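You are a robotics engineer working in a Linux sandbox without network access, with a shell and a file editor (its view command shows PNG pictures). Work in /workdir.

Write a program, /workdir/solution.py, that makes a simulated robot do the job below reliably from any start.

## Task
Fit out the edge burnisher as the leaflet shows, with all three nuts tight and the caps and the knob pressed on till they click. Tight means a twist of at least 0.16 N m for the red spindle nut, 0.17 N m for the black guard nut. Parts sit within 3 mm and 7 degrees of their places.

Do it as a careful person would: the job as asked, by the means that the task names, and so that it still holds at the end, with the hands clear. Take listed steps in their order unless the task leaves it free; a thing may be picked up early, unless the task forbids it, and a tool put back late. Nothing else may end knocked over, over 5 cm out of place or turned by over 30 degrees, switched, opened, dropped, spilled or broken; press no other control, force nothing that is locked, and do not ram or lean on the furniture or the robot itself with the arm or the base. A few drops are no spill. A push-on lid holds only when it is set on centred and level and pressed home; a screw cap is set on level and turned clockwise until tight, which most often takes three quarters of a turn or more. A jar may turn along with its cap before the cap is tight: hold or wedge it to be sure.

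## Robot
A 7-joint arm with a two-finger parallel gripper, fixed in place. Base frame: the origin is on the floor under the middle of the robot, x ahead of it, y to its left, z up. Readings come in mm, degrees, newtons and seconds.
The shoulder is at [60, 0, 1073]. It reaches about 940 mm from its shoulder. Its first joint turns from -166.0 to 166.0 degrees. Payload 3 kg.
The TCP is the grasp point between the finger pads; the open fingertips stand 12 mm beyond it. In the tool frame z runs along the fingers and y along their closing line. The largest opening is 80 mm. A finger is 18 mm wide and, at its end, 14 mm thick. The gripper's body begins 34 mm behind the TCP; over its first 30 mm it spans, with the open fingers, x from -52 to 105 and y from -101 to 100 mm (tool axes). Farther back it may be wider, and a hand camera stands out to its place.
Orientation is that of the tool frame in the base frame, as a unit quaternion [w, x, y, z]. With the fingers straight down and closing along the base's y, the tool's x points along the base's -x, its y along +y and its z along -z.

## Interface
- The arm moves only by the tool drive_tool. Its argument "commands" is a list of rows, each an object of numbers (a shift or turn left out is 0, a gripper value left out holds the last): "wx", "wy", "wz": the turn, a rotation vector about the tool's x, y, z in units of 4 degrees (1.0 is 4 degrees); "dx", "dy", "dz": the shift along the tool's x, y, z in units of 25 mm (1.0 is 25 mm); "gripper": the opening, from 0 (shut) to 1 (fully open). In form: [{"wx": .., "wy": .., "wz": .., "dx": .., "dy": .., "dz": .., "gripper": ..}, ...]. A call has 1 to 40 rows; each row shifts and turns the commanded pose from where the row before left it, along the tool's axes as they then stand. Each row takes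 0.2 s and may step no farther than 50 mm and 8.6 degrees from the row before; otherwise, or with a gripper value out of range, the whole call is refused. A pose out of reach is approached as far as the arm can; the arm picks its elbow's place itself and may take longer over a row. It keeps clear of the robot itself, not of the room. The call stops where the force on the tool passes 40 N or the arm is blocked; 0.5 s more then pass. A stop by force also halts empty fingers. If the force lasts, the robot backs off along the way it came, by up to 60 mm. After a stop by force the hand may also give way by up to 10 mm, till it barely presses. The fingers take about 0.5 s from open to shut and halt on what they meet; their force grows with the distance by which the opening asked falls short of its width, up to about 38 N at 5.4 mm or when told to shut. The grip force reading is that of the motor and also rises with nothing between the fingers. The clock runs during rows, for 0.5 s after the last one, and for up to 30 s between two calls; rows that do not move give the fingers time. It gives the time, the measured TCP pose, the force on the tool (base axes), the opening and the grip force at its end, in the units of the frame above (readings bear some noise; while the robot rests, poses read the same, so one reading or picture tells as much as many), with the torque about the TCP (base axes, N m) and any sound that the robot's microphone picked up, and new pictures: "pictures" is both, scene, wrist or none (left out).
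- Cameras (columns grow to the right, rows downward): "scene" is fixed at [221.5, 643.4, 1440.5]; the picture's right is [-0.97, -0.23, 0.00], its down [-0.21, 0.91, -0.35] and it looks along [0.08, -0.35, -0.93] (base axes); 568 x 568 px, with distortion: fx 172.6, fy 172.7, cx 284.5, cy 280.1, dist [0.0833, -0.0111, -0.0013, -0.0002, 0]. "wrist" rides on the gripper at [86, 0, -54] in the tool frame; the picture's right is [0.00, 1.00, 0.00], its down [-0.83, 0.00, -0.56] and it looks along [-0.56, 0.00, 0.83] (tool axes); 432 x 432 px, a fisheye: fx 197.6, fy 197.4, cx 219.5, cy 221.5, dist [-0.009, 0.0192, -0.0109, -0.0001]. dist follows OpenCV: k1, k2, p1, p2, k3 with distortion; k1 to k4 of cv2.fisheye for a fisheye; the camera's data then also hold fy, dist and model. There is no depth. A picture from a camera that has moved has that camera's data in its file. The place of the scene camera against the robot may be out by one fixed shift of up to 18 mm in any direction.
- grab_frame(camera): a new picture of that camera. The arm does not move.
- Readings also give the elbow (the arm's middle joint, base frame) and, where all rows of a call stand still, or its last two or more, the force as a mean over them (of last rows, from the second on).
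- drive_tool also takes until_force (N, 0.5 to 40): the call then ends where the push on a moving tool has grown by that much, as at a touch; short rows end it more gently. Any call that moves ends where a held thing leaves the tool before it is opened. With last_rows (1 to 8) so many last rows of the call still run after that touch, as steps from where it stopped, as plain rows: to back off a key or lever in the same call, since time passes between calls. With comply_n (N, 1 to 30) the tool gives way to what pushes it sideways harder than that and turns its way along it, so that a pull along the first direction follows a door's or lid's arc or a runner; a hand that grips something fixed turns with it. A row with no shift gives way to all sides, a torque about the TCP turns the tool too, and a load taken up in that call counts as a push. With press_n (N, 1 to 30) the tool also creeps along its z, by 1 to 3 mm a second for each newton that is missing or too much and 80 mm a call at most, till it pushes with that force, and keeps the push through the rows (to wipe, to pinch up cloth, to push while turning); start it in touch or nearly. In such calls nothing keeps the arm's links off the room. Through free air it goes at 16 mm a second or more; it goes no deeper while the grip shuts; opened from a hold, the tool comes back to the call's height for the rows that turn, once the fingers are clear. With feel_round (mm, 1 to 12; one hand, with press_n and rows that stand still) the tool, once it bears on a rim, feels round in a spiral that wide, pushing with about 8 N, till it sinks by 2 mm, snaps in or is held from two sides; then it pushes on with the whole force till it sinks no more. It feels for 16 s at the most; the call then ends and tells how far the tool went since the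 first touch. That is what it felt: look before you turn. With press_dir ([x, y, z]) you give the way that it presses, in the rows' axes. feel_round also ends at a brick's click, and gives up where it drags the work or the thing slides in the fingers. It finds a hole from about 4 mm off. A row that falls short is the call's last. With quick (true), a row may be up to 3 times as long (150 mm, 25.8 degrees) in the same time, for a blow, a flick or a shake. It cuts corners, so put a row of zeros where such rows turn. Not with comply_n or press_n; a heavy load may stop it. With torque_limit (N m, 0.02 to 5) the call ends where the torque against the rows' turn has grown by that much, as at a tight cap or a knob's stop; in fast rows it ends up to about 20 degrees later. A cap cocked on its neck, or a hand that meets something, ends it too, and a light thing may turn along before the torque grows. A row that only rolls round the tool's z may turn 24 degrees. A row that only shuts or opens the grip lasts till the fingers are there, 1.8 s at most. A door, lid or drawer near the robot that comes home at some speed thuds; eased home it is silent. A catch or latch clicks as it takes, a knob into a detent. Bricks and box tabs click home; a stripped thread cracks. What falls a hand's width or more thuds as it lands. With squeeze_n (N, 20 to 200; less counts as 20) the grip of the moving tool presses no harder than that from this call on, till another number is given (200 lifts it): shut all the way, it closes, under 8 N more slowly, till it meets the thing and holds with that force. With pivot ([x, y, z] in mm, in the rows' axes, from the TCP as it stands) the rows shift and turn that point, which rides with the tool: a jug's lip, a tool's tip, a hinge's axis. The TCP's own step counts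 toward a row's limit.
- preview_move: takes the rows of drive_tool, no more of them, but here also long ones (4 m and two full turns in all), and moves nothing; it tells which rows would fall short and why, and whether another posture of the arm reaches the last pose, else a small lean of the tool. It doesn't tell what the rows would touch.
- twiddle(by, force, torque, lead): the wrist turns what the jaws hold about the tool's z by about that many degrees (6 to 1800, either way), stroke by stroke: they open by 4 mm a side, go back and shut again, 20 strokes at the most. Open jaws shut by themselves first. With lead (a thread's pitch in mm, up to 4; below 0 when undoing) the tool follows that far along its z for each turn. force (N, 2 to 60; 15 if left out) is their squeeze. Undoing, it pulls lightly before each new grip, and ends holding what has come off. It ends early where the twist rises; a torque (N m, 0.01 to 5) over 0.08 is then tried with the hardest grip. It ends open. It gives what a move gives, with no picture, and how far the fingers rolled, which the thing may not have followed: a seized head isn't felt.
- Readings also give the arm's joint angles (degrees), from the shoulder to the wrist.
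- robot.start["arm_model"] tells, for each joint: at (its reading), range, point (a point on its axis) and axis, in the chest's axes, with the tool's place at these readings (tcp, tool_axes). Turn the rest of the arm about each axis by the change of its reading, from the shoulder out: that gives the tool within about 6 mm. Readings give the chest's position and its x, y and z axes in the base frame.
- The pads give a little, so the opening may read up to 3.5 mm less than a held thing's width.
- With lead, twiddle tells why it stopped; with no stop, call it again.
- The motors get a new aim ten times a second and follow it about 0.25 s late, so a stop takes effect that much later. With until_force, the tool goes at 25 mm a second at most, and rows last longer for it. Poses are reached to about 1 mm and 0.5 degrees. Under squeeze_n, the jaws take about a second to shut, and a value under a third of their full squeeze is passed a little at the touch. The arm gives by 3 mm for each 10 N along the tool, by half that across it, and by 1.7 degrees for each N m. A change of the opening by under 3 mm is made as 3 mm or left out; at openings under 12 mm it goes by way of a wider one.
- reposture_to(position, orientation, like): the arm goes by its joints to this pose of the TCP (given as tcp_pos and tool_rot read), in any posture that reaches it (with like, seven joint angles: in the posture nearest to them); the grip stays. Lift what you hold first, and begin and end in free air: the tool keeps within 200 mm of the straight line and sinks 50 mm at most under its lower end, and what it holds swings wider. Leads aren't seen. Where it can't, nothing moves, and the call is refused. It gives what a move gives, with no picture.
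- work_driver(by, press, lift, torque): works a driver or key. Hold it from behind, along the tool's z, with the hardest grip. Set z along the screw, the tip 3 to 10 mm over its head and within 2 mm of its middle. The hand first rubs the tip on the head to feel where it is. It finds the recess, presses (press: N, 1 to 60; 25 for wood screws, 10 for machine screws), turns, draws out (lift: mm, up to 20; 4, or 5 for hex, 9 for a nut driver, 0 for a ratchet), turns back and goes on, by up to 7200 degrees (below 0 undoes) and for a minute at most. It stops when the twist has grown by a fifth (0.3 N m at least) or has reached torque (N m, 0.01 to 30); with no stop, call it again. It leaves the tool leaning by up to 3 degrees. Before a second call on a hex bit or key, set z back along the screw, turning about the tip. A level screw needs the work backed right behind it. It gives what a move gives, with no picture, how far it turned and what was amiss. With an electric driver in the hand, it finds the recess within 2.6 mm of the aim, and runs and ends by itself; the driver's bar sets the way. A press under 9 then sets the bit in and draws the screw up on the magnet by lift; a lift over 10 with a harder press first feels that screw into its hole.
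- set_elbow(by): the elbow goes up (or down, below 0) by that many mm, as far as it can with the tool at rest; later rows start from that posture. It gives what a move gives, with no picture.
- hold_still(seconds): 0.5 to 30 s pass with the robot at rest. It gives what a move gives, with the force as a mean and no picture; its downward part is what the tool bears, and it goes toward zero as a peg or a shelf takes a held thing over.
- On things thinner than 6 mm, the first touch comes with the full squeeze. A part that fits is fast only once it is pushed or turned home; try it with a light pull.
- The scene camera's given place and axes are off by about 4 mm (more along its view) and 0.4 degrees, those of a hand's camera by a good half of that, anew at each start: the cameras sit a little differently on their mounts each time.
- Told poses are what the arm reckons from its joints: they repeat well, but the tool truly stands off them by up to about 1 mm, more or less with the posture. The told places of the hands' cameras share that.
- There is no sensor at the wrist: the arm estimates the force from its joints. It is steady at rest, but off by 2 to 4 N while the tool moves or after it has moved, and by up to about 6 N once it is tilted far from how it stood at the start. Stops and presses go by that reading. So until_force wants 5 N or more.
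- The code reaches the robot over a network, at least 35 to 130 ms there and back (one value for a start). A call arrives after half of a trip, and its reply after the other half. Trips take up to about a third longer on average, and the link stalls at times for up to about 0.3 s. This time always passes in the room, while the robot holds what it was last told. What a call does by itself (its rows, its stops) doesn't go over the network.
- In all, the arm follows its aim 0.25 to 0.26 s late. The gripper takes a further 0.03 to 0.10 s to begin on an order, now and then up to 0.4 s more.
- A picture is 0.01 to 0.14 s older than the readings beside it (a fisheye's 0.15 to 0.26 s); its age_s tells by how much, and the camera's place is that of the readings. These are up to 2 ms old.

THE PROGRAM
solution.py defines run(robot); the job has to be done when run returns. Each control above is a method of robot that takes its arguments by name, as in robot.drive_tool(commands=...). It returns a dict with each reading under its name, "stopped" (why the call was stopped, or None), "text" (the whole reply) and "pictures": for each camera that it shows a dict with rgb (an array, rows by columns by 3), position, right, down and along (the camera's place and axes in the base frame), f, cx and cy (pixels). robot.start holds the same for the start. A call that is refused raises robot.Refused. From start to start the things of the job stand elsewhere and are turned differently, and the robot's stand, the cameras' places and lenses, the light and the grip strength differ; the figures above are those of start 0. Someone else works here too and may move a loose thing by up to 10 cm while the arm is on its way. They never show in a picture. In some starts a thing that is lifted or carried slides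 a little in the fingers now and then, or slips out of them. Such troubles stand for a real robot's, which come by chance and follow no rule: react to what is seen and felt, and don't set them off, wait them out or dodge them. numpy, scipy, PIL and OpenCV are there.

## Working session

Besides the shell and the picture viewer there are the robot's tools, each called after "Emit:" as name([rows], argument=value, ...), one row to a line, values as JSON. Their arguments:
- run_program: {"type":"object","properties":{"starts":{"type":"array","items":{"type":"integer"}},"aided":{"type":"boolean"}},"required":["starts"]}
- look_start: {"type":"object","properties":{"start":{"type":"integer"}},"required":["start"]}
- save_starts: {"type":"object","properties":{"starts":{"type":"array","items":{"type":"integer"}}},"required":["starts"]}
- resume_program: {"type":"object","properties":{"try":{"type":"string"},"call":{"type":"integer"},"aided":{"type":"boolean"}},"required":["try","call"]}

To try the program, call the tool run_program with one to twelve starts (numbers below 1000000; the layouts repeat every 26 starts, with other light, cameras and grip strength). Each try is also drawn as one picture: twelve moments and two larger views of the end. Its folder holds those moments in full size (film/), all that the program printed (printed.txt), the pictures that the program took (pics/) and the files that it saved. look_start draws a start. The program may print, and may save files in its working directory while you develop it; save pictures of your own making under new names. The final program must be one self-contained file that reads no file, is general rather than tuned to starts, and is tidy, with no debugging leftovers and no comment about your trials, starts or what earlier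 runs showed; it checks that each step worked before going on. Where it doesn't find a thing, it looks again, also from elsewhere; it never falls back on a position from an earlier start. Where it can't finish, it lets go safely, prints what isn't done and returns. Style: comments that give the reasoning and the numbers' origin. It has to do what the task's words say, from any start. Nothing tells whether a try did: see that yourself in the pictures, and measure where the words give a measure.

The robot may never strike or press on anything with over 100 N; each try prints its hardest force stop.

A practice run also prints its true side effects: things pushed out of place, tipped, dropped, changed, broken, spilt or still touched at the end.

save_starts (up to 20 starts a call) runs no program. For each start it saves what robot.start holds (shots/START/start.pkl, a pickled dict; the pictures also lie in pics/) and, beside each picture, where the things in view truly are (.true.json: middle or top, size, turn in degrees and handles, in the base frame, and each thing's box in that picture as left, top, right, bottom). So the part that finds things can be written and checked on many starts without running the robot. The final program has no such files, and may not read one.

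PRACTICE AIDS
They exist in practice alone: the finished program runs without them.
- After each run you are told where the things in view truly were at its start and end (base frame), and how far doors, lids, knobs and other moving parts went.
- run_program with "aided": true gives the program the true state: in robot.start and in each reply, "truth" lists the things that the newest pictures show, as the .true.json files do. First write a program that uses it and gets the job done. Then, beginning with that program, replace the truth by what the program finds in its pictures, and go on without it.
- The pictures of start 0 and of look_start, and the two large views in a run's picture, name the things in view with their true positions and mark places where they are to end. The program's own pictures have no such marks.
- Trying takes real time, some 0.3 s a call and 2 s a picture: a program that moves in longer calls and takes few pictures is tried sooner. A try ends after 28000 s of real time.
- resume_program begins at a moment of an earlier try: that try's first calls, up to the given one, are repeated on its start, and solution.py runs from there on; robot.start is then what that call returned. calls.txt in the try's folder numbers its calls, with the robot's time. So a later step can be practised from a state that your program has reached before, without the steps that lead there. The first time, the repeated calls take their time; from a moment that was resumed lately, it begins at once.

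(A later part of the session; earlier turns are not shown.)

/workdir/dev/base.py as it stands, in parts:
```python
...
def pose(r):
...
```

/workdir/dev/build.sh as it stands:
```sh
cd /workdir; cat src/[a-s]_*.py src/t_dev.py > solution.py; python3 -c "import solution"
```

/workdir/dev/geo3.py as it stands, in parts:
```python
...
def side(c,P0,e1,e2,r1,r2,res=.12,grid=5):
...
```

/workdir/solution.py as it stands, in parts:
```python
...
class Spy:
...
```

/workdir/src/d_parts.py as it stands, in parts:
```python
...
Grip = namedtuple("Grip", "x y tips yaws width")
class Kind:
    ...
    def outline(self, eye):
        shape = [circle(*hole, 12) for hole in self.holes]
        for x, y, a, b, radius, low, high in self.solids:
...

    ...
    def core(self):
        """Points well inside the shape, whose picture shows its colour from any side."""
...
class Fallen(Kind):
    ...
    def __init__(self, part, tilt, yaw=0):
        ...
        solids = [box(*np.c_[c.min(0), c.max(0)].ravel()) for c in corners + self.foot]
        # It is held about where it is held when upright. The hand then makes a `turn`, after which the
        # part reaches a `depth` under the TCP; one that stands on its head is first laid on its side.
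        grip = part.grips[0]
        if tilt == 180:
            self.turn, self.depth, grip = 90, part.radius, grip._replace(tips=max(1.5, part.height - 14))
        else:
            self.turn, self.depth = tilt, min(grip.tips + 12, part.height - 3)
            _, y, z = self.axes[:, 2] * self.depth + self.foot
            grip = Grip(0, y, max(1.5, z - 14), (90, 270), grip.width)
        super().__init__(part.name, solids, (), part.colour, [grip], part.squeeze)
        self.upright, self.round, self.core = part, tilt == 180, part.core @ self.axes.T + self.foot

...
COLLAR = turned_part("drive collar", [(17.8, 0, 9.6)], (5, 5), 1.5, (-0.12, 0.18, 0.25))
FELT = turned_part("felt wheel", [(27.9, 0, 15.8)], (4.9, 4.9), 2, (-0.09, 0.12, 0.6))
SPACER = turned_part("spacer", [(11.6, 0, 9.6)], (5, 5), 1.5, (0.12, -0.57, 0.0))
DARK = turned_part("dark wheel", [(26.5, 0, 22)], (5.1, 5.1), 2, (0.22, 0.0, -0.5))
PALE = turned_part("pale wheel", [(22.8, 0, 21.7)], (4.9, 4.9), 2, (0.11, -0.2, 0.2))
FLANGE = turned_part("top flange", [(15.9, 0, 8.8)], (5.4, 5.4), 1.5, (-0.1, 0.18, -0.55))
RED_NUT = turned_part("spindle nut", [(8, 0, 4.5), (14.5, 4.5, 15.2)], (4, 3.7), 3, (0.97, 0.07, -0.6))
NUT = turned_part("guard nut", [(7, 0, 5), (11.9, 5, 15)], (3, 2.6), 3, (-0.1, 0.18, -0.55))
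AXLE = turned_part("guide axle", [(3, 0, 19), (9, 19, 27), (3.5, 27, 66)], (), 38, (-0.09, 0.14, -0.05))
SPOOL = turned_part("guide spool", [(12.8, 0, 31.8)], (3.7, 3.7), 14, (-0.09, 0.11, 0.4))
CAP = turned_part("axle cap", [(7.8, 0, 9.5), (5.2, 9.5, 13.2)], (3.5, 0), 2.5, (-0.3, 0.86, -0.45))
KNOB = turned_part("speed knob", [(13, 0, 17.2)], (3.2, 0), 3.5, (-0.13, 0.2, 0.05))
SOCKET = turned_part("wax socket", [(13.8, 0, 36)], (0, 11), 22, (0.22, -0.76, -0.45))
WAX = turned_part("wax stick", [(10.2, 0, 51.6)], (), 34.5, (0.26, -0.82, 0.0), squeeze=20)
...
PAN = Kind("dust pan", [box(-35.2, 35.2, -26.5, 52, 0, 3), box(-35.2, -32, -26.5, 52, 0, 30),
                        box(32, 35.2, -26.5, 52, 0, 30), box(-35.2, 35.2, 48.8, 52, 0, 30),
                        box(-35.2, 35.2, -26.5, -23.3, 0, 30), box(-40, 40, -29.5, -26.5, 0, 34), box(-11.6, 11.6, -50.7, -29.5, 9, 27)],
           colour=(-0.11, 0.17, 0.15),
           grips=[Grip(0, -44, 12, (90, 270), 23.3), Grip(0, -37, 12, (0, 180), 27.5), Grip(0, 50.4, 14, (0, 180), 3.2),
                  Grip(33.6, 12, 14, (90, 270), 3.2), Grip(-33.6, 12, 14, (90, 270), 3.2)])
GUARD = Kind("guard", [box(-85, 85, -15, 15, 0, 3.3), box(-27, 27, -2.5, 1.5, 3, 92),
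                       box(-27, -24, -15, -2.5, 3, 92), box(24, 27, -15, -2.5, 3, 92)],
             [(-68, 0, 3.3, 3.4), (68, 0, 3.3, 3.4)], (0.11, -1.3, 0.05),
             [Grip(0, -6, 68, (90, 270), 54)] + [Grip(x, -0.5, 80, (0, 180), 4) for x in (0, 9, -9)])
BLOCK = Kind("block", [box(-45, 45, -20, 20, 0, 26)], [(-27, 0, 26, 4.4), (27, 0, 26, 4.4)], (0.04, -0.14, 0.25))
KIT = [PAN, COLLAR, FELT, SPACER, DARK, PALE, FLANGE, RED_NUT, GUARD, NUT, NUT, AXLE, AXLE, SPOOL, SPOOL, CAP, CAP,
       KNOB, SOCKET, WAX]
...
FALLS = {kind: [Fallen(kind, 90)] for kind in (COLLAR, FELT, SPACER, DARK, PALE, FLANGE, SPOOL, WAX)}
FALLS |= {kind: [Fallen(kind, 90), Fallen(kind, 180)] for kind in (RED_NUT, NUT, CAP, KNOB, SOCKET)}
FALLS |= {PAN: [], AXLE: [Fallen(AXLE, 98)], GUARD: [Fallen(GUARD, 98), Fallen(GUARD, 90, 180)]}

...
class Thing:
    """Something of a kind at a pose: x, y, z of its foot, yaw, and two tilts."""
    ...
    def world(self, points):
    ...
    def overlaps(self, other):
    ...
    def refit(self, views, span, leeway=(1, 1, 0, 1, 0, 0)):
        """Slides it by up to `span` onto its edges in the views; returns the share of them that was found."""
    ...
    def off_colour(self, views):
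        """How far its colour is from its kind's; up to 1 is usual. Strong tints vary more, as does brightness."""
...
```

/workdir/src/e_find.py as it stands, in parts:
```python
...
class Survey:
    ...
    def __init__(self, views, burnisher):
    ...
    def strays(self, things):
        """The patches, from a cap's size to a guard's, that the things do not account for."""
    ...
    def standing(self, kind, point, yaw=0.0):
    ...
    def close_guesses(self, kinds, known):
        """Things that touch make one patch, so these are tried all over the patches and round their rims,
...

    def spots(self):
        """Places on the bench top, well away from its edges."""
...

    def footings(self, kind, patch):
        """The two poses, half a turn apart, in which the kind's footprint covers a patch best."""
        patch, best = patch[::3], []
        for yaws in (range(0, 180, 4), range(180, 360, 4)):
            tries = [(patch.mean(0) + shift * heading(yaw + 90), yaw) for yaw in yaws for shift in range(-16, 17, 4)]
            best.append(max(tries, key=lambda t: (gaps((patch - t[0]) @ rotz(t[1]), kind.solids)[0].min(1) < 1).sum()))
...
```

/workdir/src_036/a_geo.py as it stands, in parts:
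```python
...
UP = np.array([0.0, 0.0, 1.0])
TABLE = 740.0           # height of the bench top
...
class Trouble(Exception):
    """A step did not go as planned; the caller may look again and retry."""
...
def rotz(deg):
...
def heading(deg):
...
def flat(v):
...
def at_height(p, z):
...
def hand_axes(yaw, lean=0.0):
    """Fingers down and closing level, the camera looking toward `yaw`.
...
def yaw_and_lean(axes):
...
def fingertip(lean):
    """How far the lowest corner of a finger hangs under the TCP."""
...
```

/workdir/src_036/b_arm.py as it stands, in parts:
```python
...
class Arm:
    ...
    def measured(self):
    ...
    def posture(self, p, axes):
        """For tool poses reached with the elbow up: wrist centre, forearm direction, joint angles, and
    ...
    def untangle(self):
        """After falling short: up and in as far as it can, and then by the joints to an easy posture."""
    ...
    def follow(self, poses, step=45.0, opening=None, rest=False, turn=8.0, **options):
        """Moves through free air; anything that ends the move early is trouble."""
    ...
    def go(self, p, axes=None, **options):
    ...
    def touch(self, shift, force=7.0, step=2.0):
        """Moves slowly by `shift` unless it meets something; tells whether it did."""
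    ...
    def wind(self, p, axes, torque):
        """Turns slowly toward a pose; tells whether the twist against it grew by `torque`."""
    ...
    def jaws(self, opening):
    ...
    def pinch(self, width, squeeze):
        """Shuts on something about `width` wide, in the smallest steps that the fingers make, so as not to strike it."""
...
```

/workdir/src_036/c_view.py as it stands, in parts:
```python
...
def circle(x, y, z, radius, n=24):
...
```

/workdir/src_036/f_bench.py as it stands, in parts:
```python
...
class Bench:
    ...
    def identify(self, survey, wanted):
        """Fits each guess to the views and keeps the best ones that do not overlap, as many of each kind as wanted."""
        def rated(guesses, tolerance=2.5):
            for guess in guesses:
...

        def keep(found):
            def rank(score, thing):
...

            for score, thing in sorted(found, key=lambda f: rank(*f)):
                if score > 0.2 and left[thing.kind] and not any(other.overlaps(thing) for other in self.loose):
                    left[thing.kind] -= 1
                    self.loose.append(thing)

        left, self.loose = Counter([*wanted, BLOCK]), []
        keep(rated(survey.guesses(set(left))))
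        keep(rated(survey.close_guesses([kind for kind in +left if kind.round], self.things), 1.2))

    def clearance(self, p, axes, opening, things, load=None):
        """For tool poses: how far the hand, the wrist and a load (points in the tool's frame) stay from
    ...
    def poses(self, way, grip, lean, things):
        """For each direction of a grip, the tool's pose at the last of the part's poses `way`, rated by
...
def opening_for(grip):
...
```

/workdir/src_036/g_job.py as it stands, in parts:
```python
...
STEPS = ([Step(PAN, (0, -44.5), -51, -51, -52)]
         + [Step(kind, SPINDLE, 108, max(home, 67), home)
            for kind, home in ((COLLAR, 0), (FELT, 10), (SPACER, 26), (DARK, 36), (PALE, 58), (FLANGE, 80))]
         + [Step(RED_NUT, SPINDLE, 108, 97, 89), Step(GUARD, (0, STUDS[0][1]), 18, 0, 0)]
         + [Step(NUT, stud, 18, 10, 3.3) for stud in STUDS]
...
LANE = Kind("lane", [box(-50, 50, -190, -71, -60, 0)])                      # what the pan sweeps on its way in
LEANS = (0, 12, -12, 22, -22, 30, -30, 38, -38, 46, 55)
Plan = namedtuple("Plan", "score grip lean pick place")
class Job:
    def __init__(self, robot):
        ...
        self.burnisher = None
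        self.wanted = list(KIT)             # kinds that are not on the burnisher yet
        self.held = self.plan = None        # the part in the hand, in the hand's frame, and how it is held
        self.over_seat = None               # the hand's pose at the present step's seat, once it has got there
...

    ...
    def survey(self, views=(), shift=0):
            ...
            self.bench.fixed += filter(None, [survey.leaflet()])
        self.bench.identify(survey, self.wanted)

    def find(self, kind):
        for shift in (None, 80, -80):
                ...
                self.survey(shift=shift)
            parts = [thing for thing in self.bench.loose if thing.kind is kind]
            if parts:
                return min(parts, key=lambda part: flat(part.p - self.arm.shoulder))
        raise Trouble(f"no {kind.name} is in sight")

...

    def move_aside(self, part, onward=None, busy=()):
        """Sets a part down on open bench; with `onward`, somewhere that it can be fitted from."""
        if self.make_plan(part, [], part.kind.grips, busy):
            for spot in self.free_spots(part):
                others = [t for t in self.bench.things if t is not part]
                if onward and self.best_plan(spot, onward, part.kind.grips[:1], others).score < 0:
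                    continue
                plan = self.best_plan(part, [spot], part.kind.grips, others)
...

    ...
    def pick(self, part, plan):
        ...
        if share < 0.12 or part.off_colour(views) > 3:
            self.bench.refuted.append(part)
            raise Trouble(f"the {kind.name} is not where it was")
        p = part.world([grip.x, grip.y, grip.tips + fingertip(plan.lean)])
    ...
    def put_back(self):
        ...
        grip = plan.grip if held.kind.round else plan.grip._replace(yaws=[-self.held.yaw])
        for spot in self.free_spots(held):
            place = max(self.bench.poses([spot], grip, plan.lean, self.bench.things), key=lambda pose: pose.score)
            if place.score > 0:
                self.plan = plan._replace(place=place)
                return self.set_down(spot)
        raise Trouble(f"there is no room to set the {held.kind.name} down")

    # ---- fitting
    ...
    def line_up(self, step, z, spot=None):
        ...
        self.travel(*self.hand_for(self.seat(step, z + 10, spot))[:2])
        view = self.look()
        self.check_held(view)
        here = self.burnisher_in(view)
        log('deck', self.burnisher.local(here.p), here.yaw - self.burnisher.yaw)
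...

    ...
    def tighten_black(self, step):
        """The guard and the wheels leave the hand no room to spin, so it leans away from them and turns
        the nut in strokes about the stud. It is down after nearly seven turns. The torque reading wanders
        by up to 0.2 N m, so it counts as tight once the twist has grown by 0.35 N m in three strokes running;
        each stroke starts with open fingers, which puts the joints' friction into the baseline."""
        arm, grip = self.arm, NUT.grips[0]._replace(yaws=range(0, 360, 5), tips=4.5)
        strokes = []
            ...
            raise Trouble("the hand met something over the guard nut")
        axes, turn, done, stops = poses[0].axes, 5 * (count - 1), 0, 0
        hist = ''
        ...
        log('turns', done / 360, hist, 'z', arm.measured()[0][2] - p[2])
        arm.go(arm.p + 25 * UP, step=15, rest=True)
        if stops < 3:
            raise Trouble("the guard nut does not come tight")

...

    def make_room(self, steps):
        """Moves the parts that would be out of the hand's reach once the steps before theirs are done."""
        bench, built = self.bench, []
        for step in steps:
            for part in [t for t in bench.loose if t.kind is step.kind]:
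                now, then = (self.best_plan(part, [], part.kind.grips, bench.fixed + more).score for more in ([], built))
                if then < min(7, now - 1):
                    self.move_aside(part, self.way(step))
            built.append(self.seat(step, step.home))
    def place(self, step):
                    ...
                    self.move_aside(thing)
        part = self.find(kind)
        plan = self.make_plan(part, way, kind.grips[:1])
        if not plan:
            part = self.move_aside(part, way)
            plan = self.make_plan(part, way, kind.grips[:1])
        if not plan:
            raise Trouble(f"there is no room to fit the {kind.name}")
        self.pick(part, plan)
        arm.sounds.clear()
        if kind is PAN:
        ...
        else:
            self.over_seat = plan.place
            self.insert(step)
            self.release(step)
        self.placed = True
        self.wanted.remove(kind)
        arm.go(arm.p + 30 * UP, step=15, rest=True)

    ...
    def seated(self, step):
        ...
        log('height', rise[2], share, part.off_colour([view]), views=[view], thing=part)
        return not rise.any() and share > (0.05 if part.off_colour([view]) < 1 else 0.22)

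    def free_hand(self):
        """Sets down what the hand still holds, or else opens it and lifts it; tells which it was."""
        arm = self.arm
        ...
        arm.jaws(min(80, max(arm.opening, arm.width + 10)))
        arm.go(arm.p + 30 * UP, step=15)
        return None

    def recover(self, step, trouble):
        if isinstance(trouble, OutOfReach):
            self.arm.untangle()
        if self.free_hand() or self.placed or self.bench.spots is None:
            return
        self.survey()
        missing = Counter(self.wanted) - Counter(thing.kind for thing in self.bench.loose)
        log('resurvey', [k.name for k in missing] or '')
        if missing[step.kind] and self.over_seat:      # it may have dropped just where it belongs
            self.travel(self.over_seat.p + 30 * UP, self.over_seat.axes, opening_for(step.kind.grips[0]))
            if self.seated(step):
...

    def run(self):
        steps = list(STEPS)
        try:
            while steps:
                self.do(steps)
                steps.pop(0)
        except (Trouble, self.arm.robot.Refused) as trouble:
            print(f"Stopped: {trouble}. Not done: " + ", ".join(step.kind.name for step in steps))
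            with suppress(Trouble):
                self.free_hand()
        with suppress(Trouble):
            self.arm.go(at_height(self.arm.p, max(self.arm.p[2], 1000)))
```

View /tmp/a.png

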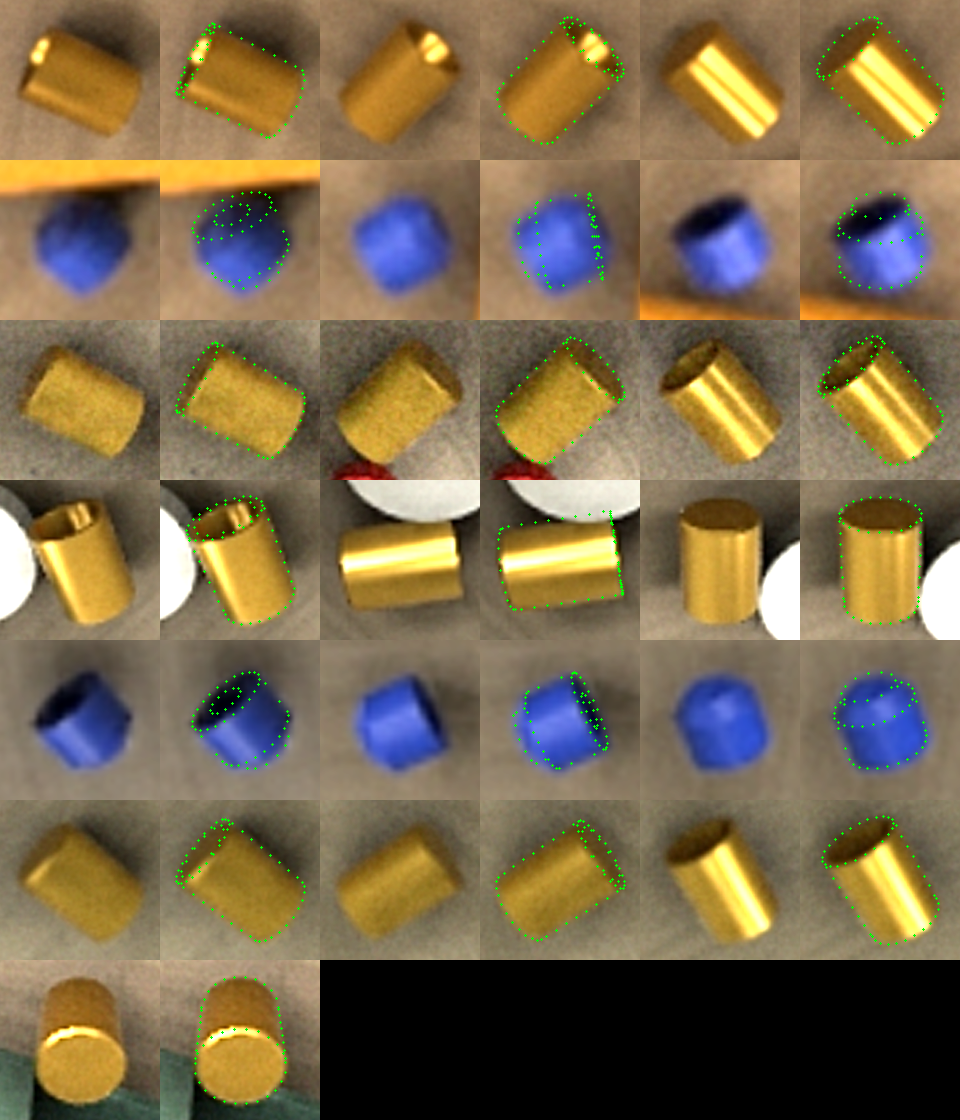

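```bash
cd /workdir && python3 - <<'E'
def edit(p,*pairs):
    s=open(p).read()
    for a,b in pairs:
        assert s.count(a)==1,(p,a[:60],s.count(a))
        s=s.replace(a,b)
    open(p,'w').write(s)
edit('src/d_parts.py',
('''        shape = [circle(*hole, 12) for hole in self.holes]''','''        shape = [circle(*hole, 24 if hole[3] > 6 else 12) for hole in self.holes]'''),
('''        # It is held about where it is held when upright. The hand then makes a `turn`, after which the
        # part reaches a `depth` under the TCP; one that stands on its head is first laid on its side.
        grip = part.grips[0]
        if tilt == 180:
            self.turn, self.depth, grip = 90, part.radius, grip._replace(tips=max(1.5, part.height - 14))
        else:
            self.turn, self.depth = tilt, min(grip.tips + 12, part.height - 3)
            _, y, z = self.axes[:, 2] * self.depth + self.foot
            grip = Grip(0, y, max(1.5, z - 14), (90, 270), grip.width)
        super().__init__(part.name, solids, (), part.colour, [grip], part.squeeze)
''','''        # It is held about where it is held when upright, and after the hand's `turn` it reaches a `depth` under
        # the TCP. One that stands on its head is first laid on its side. The turn may fall short by a third of
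        # the angle at which the part would topple. The grip by its ends only serves to get it away from a wall.
        grip = part.grips[0]
        self.spare = math.degrees(math.atan2(part.solids[0, 3:5].sum(), part.height / 2)) / 3
        if tilt == 180:
            self.turn, self.depth, grips = 90, part.radius, [grip._replace(tips=max(1.5, part.height - 14))]
        else:
            self.turn, self.depth = tilt, min(grip.tips + 12, part.height - 3)
            across, ends = (self.axes[:, 2] * z + self.foot for z in (self.depth, part.height / 2))
            tips = max(1.5, across[2] - 14)
            grips = [Grip(0, across[1], tips, (90, 270), grip.width), Grip(0, ends[1], tips, (0, 180), part.height)]
        super().__init__(part.name, solids, (), part.colour, [g for g in grips if g.width < 60], part.squeeze)
'''),
('FALLS |= {PAN: [], AXLE:','FALLS |= {AXLE:'))
edit('src/e_find.py',
('''    def spots(self):''','''    def fallen_guesses(self, kinds, known):
        """Parts that might lie, or stand on their heads, on the patches that are left."""
        for patch in self.strays(known):
            for kind in (fallen for part in kinds for fallen in FALLS.get(part, ())):
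                footings = [(patch.mean(0), 0)] if kind.round else self.footings(kind, patch, 6)
                yield from (self.standing(kind, point, yaw) for point, yaw in footings)

    def spots(self):'''),
('''    def footings(self, kind, patch):
        """The two poses, half a turn apart, in which the kind's footprint covers a patch best."""
        patch, best = patch[::3], []
        for yaws in (range(0, 180, 4), range(180, 360, 4)):
''','''    def footings(self, kind, patch, sectors=2):
        """For each sector of directions, the pose in which the kind's footprint covers a patch best."""
        patch, best = patch[::3 if len(patch) > 300 else 1], []
        for yaws in np.split(np.arange(0, 360, 4), sectors):
'''))
edit('src/f_bench.py',
('''        """Fits each guess to the views and keeps the best ones that do not overlap, as many of each kind as wanted."""''',
'''        """Fits each guess to the views and keeps the best ones that do not overlap, as many of each kind as wanted.
        Things that are still where they were come first. Returns the others, which may have fallen."""'''),
('''        def keep(found):''','''        def keep(found, least=0.2):'''),
('''                if score > 0.2 and left[thing.kind] and not any(other.overlaps(thing) for other in self.loose):
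                    left[thing.kind] -= 1
''','''                if score > least and left[thing.kind.upright] and not any(other.overlaps(thing) for other in self.loose):
                    left[thing.kind.upright] -= 1
'''),
('''        left, self.loose = Counter([*wanted, BLOCK]), []
        keep(rated(survey.guesses(set(left))))
        keep(rated(survey.close_guesses([kind for kind in +left if kind.round], self.things), 1.2))
''','''        known, left, self.loose = self.loose, Counter([*wanted, BLOCK]), []
        keep(rated(known or survey.guesses(set(left))), 0.3)
        count, kinds = len(self.loose), set(+left)
        keep([*rated(survey.guesses(kinds)), *rated(survey.fallen_guesses(kinds, self.things)),
              *rated(survey.close_guesses([kind for kind in kinds if kind.round], self.things), 1.2)])
        return self.loose[count:]

    def refute(self, thing):
        self.loose.remove(thing)
        self.refuted.append(thing)
'''))
edit('src/g_job.py',
('''        self.bench.identify(survey, self.wanted)

''','''        for thing in self.bench.identify(survey, self.wanted):
            log('new', thing.kind.name, getattr(thing.kind, 'turn', 0), thing.kind.round, thing.pose)
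            if thing.kind.upright.round:
                self.look_closer(thing)

    def look_closer(self, thing):
        """From above, a part's head is hard to tell from its foot. This looks at it from low down at both
        ends, and corrects how it lies or stands. Tells whether it is there at all."""
        part, views = thing.kind.upright, []
        for end in (90, 270):
            tries = [(at_height(thing.p - 70 * heading(thing.yaw + end + turn), TABLE + z), hand_axes(thing.yaw + end + turn))
                     for z in (70, 100, 130) for turn in (0, 25, -25)]
            for p, axes in tries:
                if self.arm.posture(p, axes)[3] > 2 and self.bench.clearance(p[None], axes[None], 80, self.bench.things)[0] > 20:
                    self.travel(p, axes, 80.0)
                    views.append(self.look())
                    break
        guesses = [Thing(kind, thing.p, thing.yaw + turn) for kind in (part, *FALLS[part])
                   for turn in range(0, 360, 360 if kind.round else 30)]
        shares = [guess.refit(views, 6) if views else 0 for guess in guesses]
        best = guesses[np.argmax(shares)]
        log('closer', len(views), [(round(s, 2), (part, *FALLS[part]).index(g.kind), round(g.yaw - thing.yaw)) for s, g in sorted(zip(shares, guesses), key=lambda x: -x[0])[:4]].__repr__().replace('np.float64', ''), best.pose, views=views, thing=best)
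        if max(shares) > 0.2:
            thing.kind, thing.pose = best.kind, best.pose
        return max(shares) > 0.2

'''),
('''            parts = [thing for thing in self.bench.loose if thing.kind is kind]
            if parts:
                return min(parts, key=lambda part: flat(part.p - self.arm.shoulder))
''','''            parts = [thing for thing in self.bench.loose if thing.kind.upright is kind]
            if parts:
                return min(parts, key=lambda part: (part.kind is not kind, flat(part.p - self.arm.shoulder)))
'''),
('''    def move_aside(self, part, onward=None, busy=()):
        """Sets a part down on open bench; with `onward`, somewhere that it can be fitted from."""
''','''    def parking(self, part, grip, lean):
        """A free spot where a part can be set down in a given grip, and the hand's pose there; or None."""
        for spot in self.free_spots(part):
            place = max(self.bench.poses([spot], grip, lean, self.bench.things), key=lambda pose: pose.score)
            if place.score > 0:
                return spot, place
        return None

    def righting(self, part, things):
        """A plan for a fallen part: taken with the hand leaning toward its top, and set down with the hand
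        leaning the other way. At -30 degrees the camera comes close to the bench, at 50 the plug."""
        kind, grip = part.kind, part.kind.grips[0]
        for turn in np.linspace(kind.turn, kind.turn - kind.spare, 3):
            for lean in (-26, 46, -30, 50, -20):
                hold = grip if kind.round else grip._replace(yaws=[90 if lean > 0 else 270])
                pick = max(self.bench.poses([part], hold, lean, [t for t in things if t is not part]), key=lambda pose: pose.score)
                after = lean - np.sign(lean) * turn
                hold = Grip(0, 0, max(kind.depth - fingertip(after) - 3, 1.5), range(0, 360, 10), grip.width)
                parking = pick.score > 0 and self.parking(Thing(kind.upright, part.p), hold, after)
                if parking:
                    return Plan(pick.score, grip, lean, pick, parking[1])
        return None

    def fitting(self, way):
        """A test of whether a part can be taken along `way`."""
        return lambda part, things: self.best_plan(part, way, part.kind.grips[:1], things).score > 0

    def move_aside(self, part, onward=None, busy=()):
        """Sets a part down on open bench; with `onward`, at a spot that passes this test."""
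'''),
('''                if onward and self.best_plan(spot, onward, part.kind.grips[:1], others).score < 0:
''','''                if onward and not onward(spot, others):
'''),
('''            self.bench.refuted.append(part)
            raise Trouble(f"the {kind.name} is not where it was")''','''            self.bench.refute(part)
            raise Trouble(f"the {kind.name} is not where it was")'''),
('''            self.bench.refuted.append(part)
            raise Trouble(f"the fingers did not close on the {kind.name}")''','''            self.bench.refute(part)
            raise Trouble(f"the fingers did not close on the {kind.name}")'''),
('''        for spot in self.free_spots(held):
            place = max(self.bench.poses([spot], grip, plan.lean, self.bench.things), key=lambda pose: pose.score)
            if place.score > 0:
                self.plan = plan._replace(place=place)
                return self.set_down(spot)
        raise Trouble(f"there is no room to set the {held.kind.name} down")
''','''        parking = self.parking(held, grip, plan.lean)
        if not parking:
            raise Trouble(f"there is no room to set the {held.kind.name} down")
        self.plan = plan._replace(place=parking[1])
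        self.set_down(parking[0])

    def stand_up(self, part):
        """Gives a fallen part a quarter turn toward upright, and returns it as it is seen afterward."""
        arm, plan = self.arm, self.righting(part, self.bench.things)
        if not plan:
            part = self.move_aside(part, self.righting)
            plan = self.righting(part, self.bench.things)
        if not plan:
            raise Trouble(f"there is no room to stand the {part.kind.name} up")
        self.pick(part, plan)
        self.travel(plan.place.p + 28 * UP, plan.place.axes)
        hit = arm.touch(-28 * UP, step=1.5)
        log('stand', plan.lean, yaw_and_lean(plan.place.axes), hit, arm.p[2] - plan.place.p[2], 'w', arm.width)
        origin, frame = self.hand_frame()
        middle = origin + frame @ self.held.world(part.kind.core.mean(0))
        self.let_go()
        arm.go(arm.p + 50 * UP, step=15)
        part = Thing(part.kind.upright, at_height(middle, TABLE), yaw_and_lean(arm.axes)[0] + 90)
        self.bench.loose.append(part)
        if not self.look_closer(part):
            raise Trouble(f"the {part.kind.name} has not stayed where it was put")
        return part
'''),
('''                    self.move_aside(part, self.way(step))''','''                    self.move_aside(part, self.fitting(self.way(step)))'''),
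('''        part = self.find(kind)
        plan = self.make_plan(part, way, kind.grips[:1])
        if not plan:
            part = self.move_aside(part, way)
''','''        part = self.find(kind)
        for _ in range(3):
            part = part if part.kind is kind else self.stand_up(part)
        if part.kind is not kind:
            raise Trouble(f"the {kind.name} does not stand up")
        plan = self.make_plan(part, way, kind.grips[:1])
        if not plan:
            part = self.move_aside(part, self.fitting(way))
'''),
# lost on the seat
('''            self.over_seat = plan.place
            self.insert(step)''','''            self.insert(step)'''),
('''        view = self.look()
        self.check_held(view)
''','''        view, self.over_seat = self.look(), self.plan.place
        self.check_held(view)
'''),
('''share > (0.05 if part.off_colour([view]) < 1 else 0.22)''','''share > (0.05 if part.off_colour([view]) < 0.8 else 0.22)'''),
('''        """Sets down what the hand still holds, or else opens it and lifts it; tells which it was."""''','''        """Sets down what the hand still holds, or else opens it and lifts it."""'''),
('''        arm.go(arm.p + 30 * UP, step=15)
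        return None

    def recover''','''        arm.go(arm.p + 30 * UP, step=15)

    def recover'''),
('''        if self.free_hand() or self.placed or self.bench.spots is None:
            return
        self.survey()
        missing = Counter(self.wanted) - Counter(thing.kind for thing in self.bench.loose)
''','''        self.free_hand()
        if self.placed or self.bench.spots is None:
            return
        self.bench.loose = [thing for thing in self.bench.loose if thing.kind.upright is not step.kind]
        self.survey()
        missing = Counter(self.wanted) - Counter(thing.kind.upright for thing in self.bench.loose)
'''))
E
grep -n "over_seat" src/g_job.py; sed -n '/def free_hand/,/def recover/p' src/g_job.py
```

```text
31:        self.over_seat = None               # the hand's pose at the present step's seat, once it has got there
393:        view, self.over_seat = self.look(), self.plan.place
626:        if missing[step.kind] and self.over_seat:      # it may have dropped just where it belongs
627:            self.travel(self.over_seat.p + 30 * UP, self.over_seat.axes, opening_for(step.kind.grips[0]))
634:        step, trouble, self.placed, self.over_seat = steps[0], None, False, None
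    def free_hand(self):
        """Sets down what the hand still holds, or else opens it and lifts it."""
        arm = self.arm
        if self.held:
            arm.jaws(0)
        if self.held and arm.width > 1.5:
            arm.go(arm.p + 15 * UP, step=15)
            return self.put_back()
        self.held = None
        arm.jaws(min(80, max(arm.opening, arm.width + 10)))
        arm.go(arm.p + 30 * UP, step=15)

    def recover(self, step, trouble):
```

```bash
cd /workdir && cat > dev/ed.py <<'E'
def edit(p,*pairs):
    s=open(p).read()
    for a,b in pairs:
        assert s.count(a)==1,(p,a[:60],s.count(a))
        s=s.replace(a,b)
    open(p,'w').write(s)
def method(p,name,text):
    import re
    s=open(p).read(); m=re.search(r'^    def %s\(.*?(?=^\n*(    def |    # ----|    @|\S)|\Z)'%name,s,re.S|re.M); assert m,name
    open(p,'w').write(s[:m.start()]+text.lstrip('\n')+s[m.end():])
E
python3 - <<'E'
exec(open('/workdir/dev/ed.py').read())
G='/workdir/src/g_job.py'
edit(G,
('''        self.wanted = list(KIT)             # kinds that are not on the burnisher yet
''','''        self.steps = list(STEPS)            # those still to do
'''),
('''        self.over_seat = None               # the hand's pose at the present step's seat, once it has got there
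        self.placed = False                 # whether that step's part has been left on its seat
''','''        self.reached = False                # whether the present step's part may have got to its seat
        self.wound = 0                      # degrees by which it has been screwed on
'''),
('''self.bench.identify(survey, self.wanted)''','''self.bench.identify(survey, [step.kind for step in self.steps])'''),
('''            if thing.kind.upright.round:
                self.look_closer(thing)
''','''            if thing.kind.upright.round and not self.look_closer(thing):
                self.bench.refute(thing)
'''),
('''        ends, and corrects how it lies or stands. Tells whether it is there at all."""''','''        ends, and corrects how it lies or stands. It returns False if the part is not there at all."""'''),
('''        guesses = [Thing(kind, thing.p, thing.yaw + turn) for kind''','''        if not views:
            return True
        guesses = [Thing(kind, thing.p, thing.yaw + turn) for kind'''),
('''guess.refit(views, 6) if views else 0 for''','''guess.refit(views, 6) for'''),
('''        view, self.over_seat = self.look(), self.plan.place
''','''        view = self.look()
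'''),
('''        self.placed = True
        self.wanted.remove(kind)
        arm.go(arm.p + 30 * UP, step=15, rest=True)''','''        self.reached = True
        arm.go(arm.p + 30 * UP, step=15, rest=True)'''),
('''    def make_room(self, steps):''','''    def make_room(self):'''),
('''        for step in steps:
            for part in [t''','''        for step in self.steps:
            for part in [t'''))
method(G,'recover','''
    def recover(self, step, trouble):
        """Frees the hand and looks the bench over. Tells whether the step's part has to be on its seat,
        because it was let go or lost over there and is nowhere else."""
        bench = self.bench
        self.reached |= bool(self.held) and flat(self.arm.p - self.seat(step, 0).p) < 30
        if isinstance(trouble, OutOfReach):
            self.arm.untangle()
        self.free_hand()
        if bench.spots is None:
            return False
        bench.loose = [thing for thing in bench.loose if thing.kind.upright is not step.kind]
        self.survey()
        missing = Counter(s.kind for s in self.steps) - Counter(thing.kind.upright for thing in bench.loose)
        log('resurvey', [k.name for k in missing] or '')
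        return self.reached and step.kind in missing
''')
method(G,'do','''
    def do(self, step):
        """Does a step, starting over from a fresh look after any trouble."""
        trouble, self.reached, self.wound = None, False, 0
        for _ in range(8):
            try:
                log('==', step.kind.name)
                fresh, placed = trouble or self.bench.spots is None, trouble and self.recover(step, trouble)
                if self.bench.spots is None:
                    self.survey(self.find_burnisher())
                    log('found', len(self.bench.loose), 'mount', self.mount)
                if not placed:
                    if fresh:
                        self.make_room()
                    self.wound = 0
                    self.place(step)
                return self.finish(step)
            except Trouble as new:
                trouble = new
                log(f"TROUBLE {step.kind.name}: {trouble}", 'at', self.arm.p, yaw_and_lean(self.arm.axes), self.arm.reply['joint angles'])
        raise trouble
''')
method(G,'run','''
    def run(self):
        try:
            while self.steps:
                self.do(self.steps[0])
                step = self.steps.pop(0)
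                self.bench.fixed.append(self.seat(step, step.home))
        except (Trouble, self.arm.robot.Refused) as trouble:
            print(f"Stopped: {trouble}. Not done: " + ", ".join(step.kind.name for step in self.steps))
            with suppress(Trouble):
                self.free_hand()
        with suppress(Trouble):
            self.arm.go(at_height(self.arm.p, max(self.arm.p[2], 1000)))
''')
s=open(G).read()
a=s.index('        axes, turn, done, stops = poses[0].axes'); b=s.index('''        arm.go(arm.p + 25 * UP, step=15, rest=True)
        if stops < 3:''')
s=s[:a]+'''        axes, stroke, stops = poses[0].axes, 5 * (count - 1) - 4, 0
        hist = ''
        while stops < 3 and self.wound < 13 * 360:
            arm.follow([(p, axes), (p, rotz(-4) @ axes)], rest=True)
            arm.pinch(grip.width, 200)
            if not self.grips(grip):
                raise Trouble("the fingers did not close on the guard nut")
            turn = min(stroke, NUT_DOWN - self.wound)
            if turn <= 0:
                turn, hit = stroke, arm.wind(p, rotz(-4 - min(36, stroke)) @ axes, 0.3)
                stops = stops + 1 if hit else max(stops - 1, 0)
                hist += '-S'[hit]
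            if not stops:
                arm.follow([(p, rotz(-4 - turn) @ axes)])
                self.wound += turn
            arm.jaws(opening_for(grip) - 3)
        log('turns', self.wound / 360, hist, 'z', arm.measured()[0][2] - p[2])
'''+s[b:]
a=s.index('''        """The guard and the wheels leave'''); b=s.index('''        arm, grip = self.arm, NUT.grips[0]''')
s=s[:a]+'''        """The guard and the wheels leave the hand no room to spin, so it leans away from them and turns
        the nut in strokes about the stud. The torque reading wanders, so the turns are counted as well: once
        the nut has to be down, it counts as tight when the twist has grown by 0.3 N m in three strokes.
        Each stroke starts with open fingers, which puts the joints' friction into the baseline."""
'''+s[b:]
s=s.replace('''LEANS = (''','''NUT_DOWN = 2380                                                             # degrees: 6.6 mm of thread at a pitch of 1 mm
LEANS = (''',1)
s=s.replace('''        while stops < 3 and self.wound < 13 * 360:''','''        while stops < 3 and self.wound < 2 * NUT_DOWN:''')
open(G,'w').write(s)
E
sed -n '/    def tighten_black/,/    def way/p' src/g_job.py; grep -n "KIT" src/*.py; sh dev/build.sh
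```

```text
    def tighten_black(self, step):
        """The guard and the wheels leave the hand no room to spin, so it leans away from them and turns
        the nut in strokes about the stud. The torque reading wanders, so the turns are counted as well: once
        the nut has to be down, it counts as tight when the twist has grown by 0.3 N m in three strokes.
        Each stroke starts with open fingers, which puts the joints' friction into the baseline."""
        arm, grip = self.arm, NUT.grips[0]._replace(yaws=range(0, 360, 5), tips=4.5)
        strokes = []
        for lean in (-25, -20, -15, 20, 25, 30, 35):
            poses = self.bench.poses([self.seat(step, step.home)], grip, lean, self.bench.things)
            for i in range(len(poses)):
                run = next(n for n in range(25) if n == 24 or poses[(i - n) % len(poses)].score < 7)
                strokes.append((run, [poses[(i - n) % len(poses)] for n in range(run)]))
        count, poses = max(strokes, key=lambda stroke: stroke[0])
        log('stroke', count * 5 - 5, yaw_and_lean(poses[0].axes))
        if count < 7:
            raise Trouble("there is no room to turn the guard nut")
        self.travel(poses[0].p + 25 * UP, poses[0].axes, opening_for(grip))
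        p = poses[0].p + self.burnisher_in(self.look()).world([*step.spot, 0]) - self.seat(step, 0).p
        if arm.touch(p - arm.p):
            raise Trouble("the hand met something over the guard nut")
        axes, stroke, stops = poses[0].axes, 5 * (count - 1) - 4, 0
        hist = ''
        while stops < 3 and self.wound < 2 * NUT_DOWN:
            arm.follow([(p, axes), (p, rotz(-4) @ axes)], rest=True)
            arm.pinch(grip.width, 200)
            if not self.grips(grip):
                raise Trouble("the fingers did not close on the guard nut")
            turn = min(stroke, NUT_DOWN - self.wound)
            if turn <= 0:
                turn, hit = stroke, arm.wind(p, rotz(-4 - min(36, stroke)) @ axes, 0.3)
                stops = stops + 1 if hit else max(stops - 1, 0)
                hist += '-S'[hit]
            if not stops:
                arm.follow([(p, rotz(-4 - turn) @ axes)])
                self.wound += turn
            arm.jaws(opening_for(grip) - 3)
        log('turns', self.wound / 360, hist, 'z', arm.measured()[0][2] - p[2])
        arm.go(arm.p + 25 * UP, step=15, rest=True)
        if stops < 3:
            raise Trouble("the guard nut does not come tight")

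    def way(self, step):
src/d_parts.py:131:KIT = [PAN, COLLAR, FELT, SPACER, DARK, PALE, FLANGE, RED_NUT, GUARD, NUT, NUT, AXLE, AXLE, SPOOL, SPOOL, CAP, CAP,
```

```bash
cd /workdir && python3 - <<'E'
exec(open('/workdir/dev/ed.py').read())
edit('src/d_parts.py',('''KIT = [PAN, COLLAR, FELT, SPACER, DARK, PALE, FLANGE, RED_NUT, GUARD, NUT, NUT, AXLE, AXLE, SPOOL, SPOOL, CAP, CAP,
       KNOB, SOCKET, WAX]
''',''))
edit('src/g_job.py',('# degrees: 6.6 mm of thread at a pitch of 1 mm','# degrees; a guard nut is down in 6.4 turns at most'))
E
echo "KIT=[s.kind for s in STEPS]" >> dev/lib.py
cat > dev/t_fall.py <<'E'

def truth_of(kind, p):
    key = {'spindle nut': 'spindle nut', 'guard': 'yellow', 'axle cap': ' cap'}.get(kind.name, kind.name)
    c = sorted((flat(np.array(t[1]) - p), t) for t in TRUTH if t[1] and key in t[0])
    return c and f'{c[0][0]:.0f} z{c[0][1][1][2] - 740:.0f}'
def run(robot):
    global JOB, LOG
    LOG = open('log.txt', 'w'); JOB = job = Job(Spy(robot)); arm = job.arm; bench = job.bench
    job.survey(job.find_burnisher()); log('found', len(bench.loose))
    rng = np.random.default_rng(int(abs(job.burnisher.p[0] * 100)))
    for kind in TEST:
        try:
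            log('==', kind.name)
            part = job.find(kind)
            plan = job.best_plan(part, [], kind.grips[:1], bench.things)
            if plan.score < 0 or part.kind is not kind: log('skip'); continue
            job.pick(part, plan)
            for spot in job.free_spots(part):
                lean = plan.lean + (70 if plan.lean <= 0 else -70)
                ps = [q for q in bench.poses([Thing(CAP, spot.p)], Grip(0, 0, 55, range(0, 360, 10), 30), lean, bench.things) if q.score > 5]
                if ps: break
            q = ps[rng.integers(len(ps))]
            job.travel(q.p + 15 * UP, q.axes); job.let_go(); arm.go(arm.p + 50 * UP)
            job.survey()
            cand = [t for t in bench.loose if t.kind.upright is kind]
            part = min(cand, key=lambda t: (t.kind is kind, flat(t.p - spot.p)))
            log('FOUND', getattr(part.kind, 'turn', 0), part.kind.round, truth_of(kind, part.p))
            if kind in (SOCKET, CAP, KNOB, NUT) and not part.kind.round and rng.random() < 0.5:
                part.pose[3] += 180; log('FLIP')
            for _ in range(4):
                if part.kind is not kind:
                    part = job.stand_up(part); log('AFTER', getattr(part.kind, 'turn', 0), part.kind.round, truth_of(kind, part.p))
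        except Exception as t:
            log('TROUBLE', kind.name, t if isinstance(t, Trouble) else traceback.format_exc(), arm.p, yaw_and_lean(arm.axes))
            with suppress(Trouble):
                if isinstance(t, OutOfReach): arm.untangle()
                job.free_hand(); job.survey()
TEST = [WAX, SOCKET, SPOOL, AXLE, CAP, GUARD, KNOB, NUT]
E
sh dev/build.sh; cat dev/t_fall.py >> solution.py; python3 -c "import solution"
```

```text
(no output)
```

Emit:
run_program(starts=[27,28,31], aided=true)

```text
start 27: the program ran to its end; ended at 1657 s after 855 calls; force stops 0; side effects: none; picture: runs/038_start27/film.png
truly, at the start (base frame, mm): steel drive collar middle [453.0, 457.0, 745.0], turned -9.0 degrees; white felt wheel middle [387.0, 357.0, 748.0], turned 62.0 degrees; brass wheel spacer middle [414.0, 635.0, 745.0], turned 96.0 degrees; dark wide-groove wheel middle [379.0, 559.0, 751.0], turned -151.0 degrees; pale three-groove wheel middle [428.0, 767.0, 751.0], turned -160.0 degrees; black top flange middle [645.0, 430.0, 744.0], turned 49.0 degrees; grey dust pan middle [528.0, 624.0, 757.0], turned -12.0 degrees; yellow guard middle [733.0, -17.0, 786.0], turned -127.0 degrees; steel guide axle middle [340.0, 275.0, 773.0], turned 93.0 degrees; white guide spool middle [603.0, -161.0, 756.0], turned 15.0 degrees; steel guide axle middle [471.0, -116.0, 773.0], turned -104.0 degrees; white guide spool middle [432.0, 50.0, 756.0], turned -121.0 degrees; brass wax socket middle [626.0, -76.0, 758.0], turned 126.0 degrees; orange wax stick middle [341.0, 77.0, 766.0], turned 45.0 degrees; red spindle nut middle [700.0, 577.0, 747.0], turned 95.0 degrees; blue axle cap middle [615.0, 47.0, 746.0], turned -43.0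 degrees
truly, at the end (base frame, mm): steel drive collar middle [453.0, 457.0, 745.0], turned -9.0 degrees; white felt wheel middle [387.0, 357.0, 748.0], turned 62.0 degrees; dark wide-groove wheel middle [379.0, 559.0, 751.0], turned -151.0 degrees; pale three-groove wheel middle [428.0, 767.0, 751.0], turned -160.0 degrees; grey dust pan middle [528.0, 624.0, 757.0], turned -12.0 degrees; yellow guard middle [729.0, -363.0, 786.0], turned 169.0 degrees; steel guide axle middle [419.0, -185.0, 773.0], turned 170.0 degrees; white guide spool middle [603.0, -161.0, 756.0], turned 15.0 degrees; steel guide axle middle [471.0, -116.0, 773.0], turned -104.0 degrees; white guide spool middle [451.0, -332.0, 756.0], turned 42.0 degrees; brass wax socket middle [572.0, -351.0, 758.0], turned 101.0 degrees; orange wax stick middle [385.0, -270.0, 766.0], turned 25.0 degrees; blue axle cap middle [467.0, -248.0, 746.0], turned 154.0 degrees; black guard nut middle [608.0, -263.0, 747.0], turned -147.0 degrees; grey speed knob middle [648.0, -54.0, 748.0], turned 133.0 degrees; axle block middle [545.0, -15.0, 753.0], turned -90.0 degrees

start 28: the program ran to its end; ended at 1819 s after 921 calls; force stops 0; side effects: none; picture: runs/038_start28/film.png
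truly, at the start (base frame, mm): steel drive collar middle [345.0, -49.0, 745.0], turned -72.0 degrees; white felt wheel middle [379.0, 338.0, 748.0], turned 145.0 degrees; brass wheel spacer middle [380.0, 28.0, 745.0], turned 26.0 degrees; dark wide-groove wheel middle [340.0, 452.0, 751.0], turned 45.0 degrees; pale three-groove wheel middle [365.0, 582.0, 751.0], turned 147.0 degrees; black top flange middle [613.0, 277.0, 744.0], turned 82.0 degrees; grey dust pan middle [498.0, 423.0, 757.0], turned 153.0 degrees; yellow guard middle [609.0, -162.0, 786.0], turned 52.0 degrees; steel guide axle middle [680.0, 52.0, 773.0], turned -15.0 degrees; white guide spool middle [482.0, -456.0, 756.0], turned 6.0 degrees; steel guide axle middle [304.0, 96.0, 773.0], turned -74.0 degrees; white guide spool middle [540.0, -382.0, 756.0], turned 11.0 degrees; brass wax socket middle [329.0, 169.0, 758.0], turned -31.0 degrees; orange wax stick middle [292.0, -326.0, 766.0], turned 13.0 degrees; red spindle nut middle [385.0, 127.0, 747.0], turned -43.0 degrees; blue axle cap middle [396.0, -102.0, 746.0], turned -82.0 degrees
truly, at the end (base frame, mm): steel drive collar middle [345.0, -49.0, 745.0], turned -72.0 degrees; white felt wheel middle [379.0, 338.0, 748.0], turned 145.0 degrees; brass wheel spacer middle [380.0, 28.0, 745.0], turned 26.0 degrees; dark wide-groove wheel middle [340.0, 452.0, 751.0], turned 45.0 degrees; pale three-groove wheel middle [365.0, 582.0, 751.0], turned 147.0 degrees; steel guide axle middle [680.0, 52.0, 773.0], turned -15.0 degrees; white guide spool middle [482.0, -456.0, 756.0], turned 6.0 degrees; white guide spool middle [581.0, -419.0, 756.0], turned 58.0 degrees; brass wax socket middle [681.0, -219.0, 758.0], turned 114.0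 degrees; orange wax stick middle [387.0, -477.0, 766.0], turned -14.0 degrees; red spindle nut middle [385.0, 127.0, 747.0], turned -43.0 degrees; blue axle cap middle [396.0, -102.0, 746.0], turned -82.0 degrees; blue axle cap middle [617.0, -341.0, 746.0], turned -124.0 degrees; black guard nut middle [392.0, -290.0, 750.0], turned 110.0 degrees; grey speed knob middle [442.0, -378.0, 748.0], turned -171.0 degrees; axle block middle [495.0, -165.0, 753.0], turned -90.0 degrees

start 31: the program ran to its end; ended at 1634 s after 904 calls; force stops 0; side effects: none; picture: runs/038_start31/film.png
truly, at the start (base frame, mm): steel drive collar middle [275.0, 364.0, 745.0], turned 161.0 degrees; white felt wheel middle [299.0, 511.0, 748.0], turned 144.0 degrees; brass wheel spacer middle [144.0, 641.0, 745.0], turned 16.0 degrees; dark wide-groove wheel middle [555.0, 544.0, 751.0], turned -8.0 degrees; pale three-groove wheel middle [268.0, 832.0, 751.0], turned -24.0 degrees; black top flange middle [323.0, 429.0, 744.0], turned -1.0 degrees; grey dust pan middle [376.0, 696.0, 757.0], turned 96.0 degrees; yellow guard middle [829.0, 150.0, 786.0], turned 129.0 degrees; steel guide axle middle [622.0, 498.0, 773.0], turned 147.0 degrees; white guide spool middle [375.0, 250.0, 756.0], turned 43.0 degrees; steel guide axle middle [571.0, 245.0, 773.0], turned 20.0 degrees; white guide spool middle [663.0, 467.0, 756.0], turned 67.0 degrees; brass wax socket middle [335.0, 566.0, 758.0], turned -131.0 degrees; orange wax stick middle [701.0, 110.0, 766.0], turned -100.0 degrees; red spindle nut middle [203.0, 543.0, 747.0], turned -48.0 degrees; blue axle cap middle [633.0, 52.0, 746.0], turned 128.0 degrees
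truly, at the end (base frame, mm):
```

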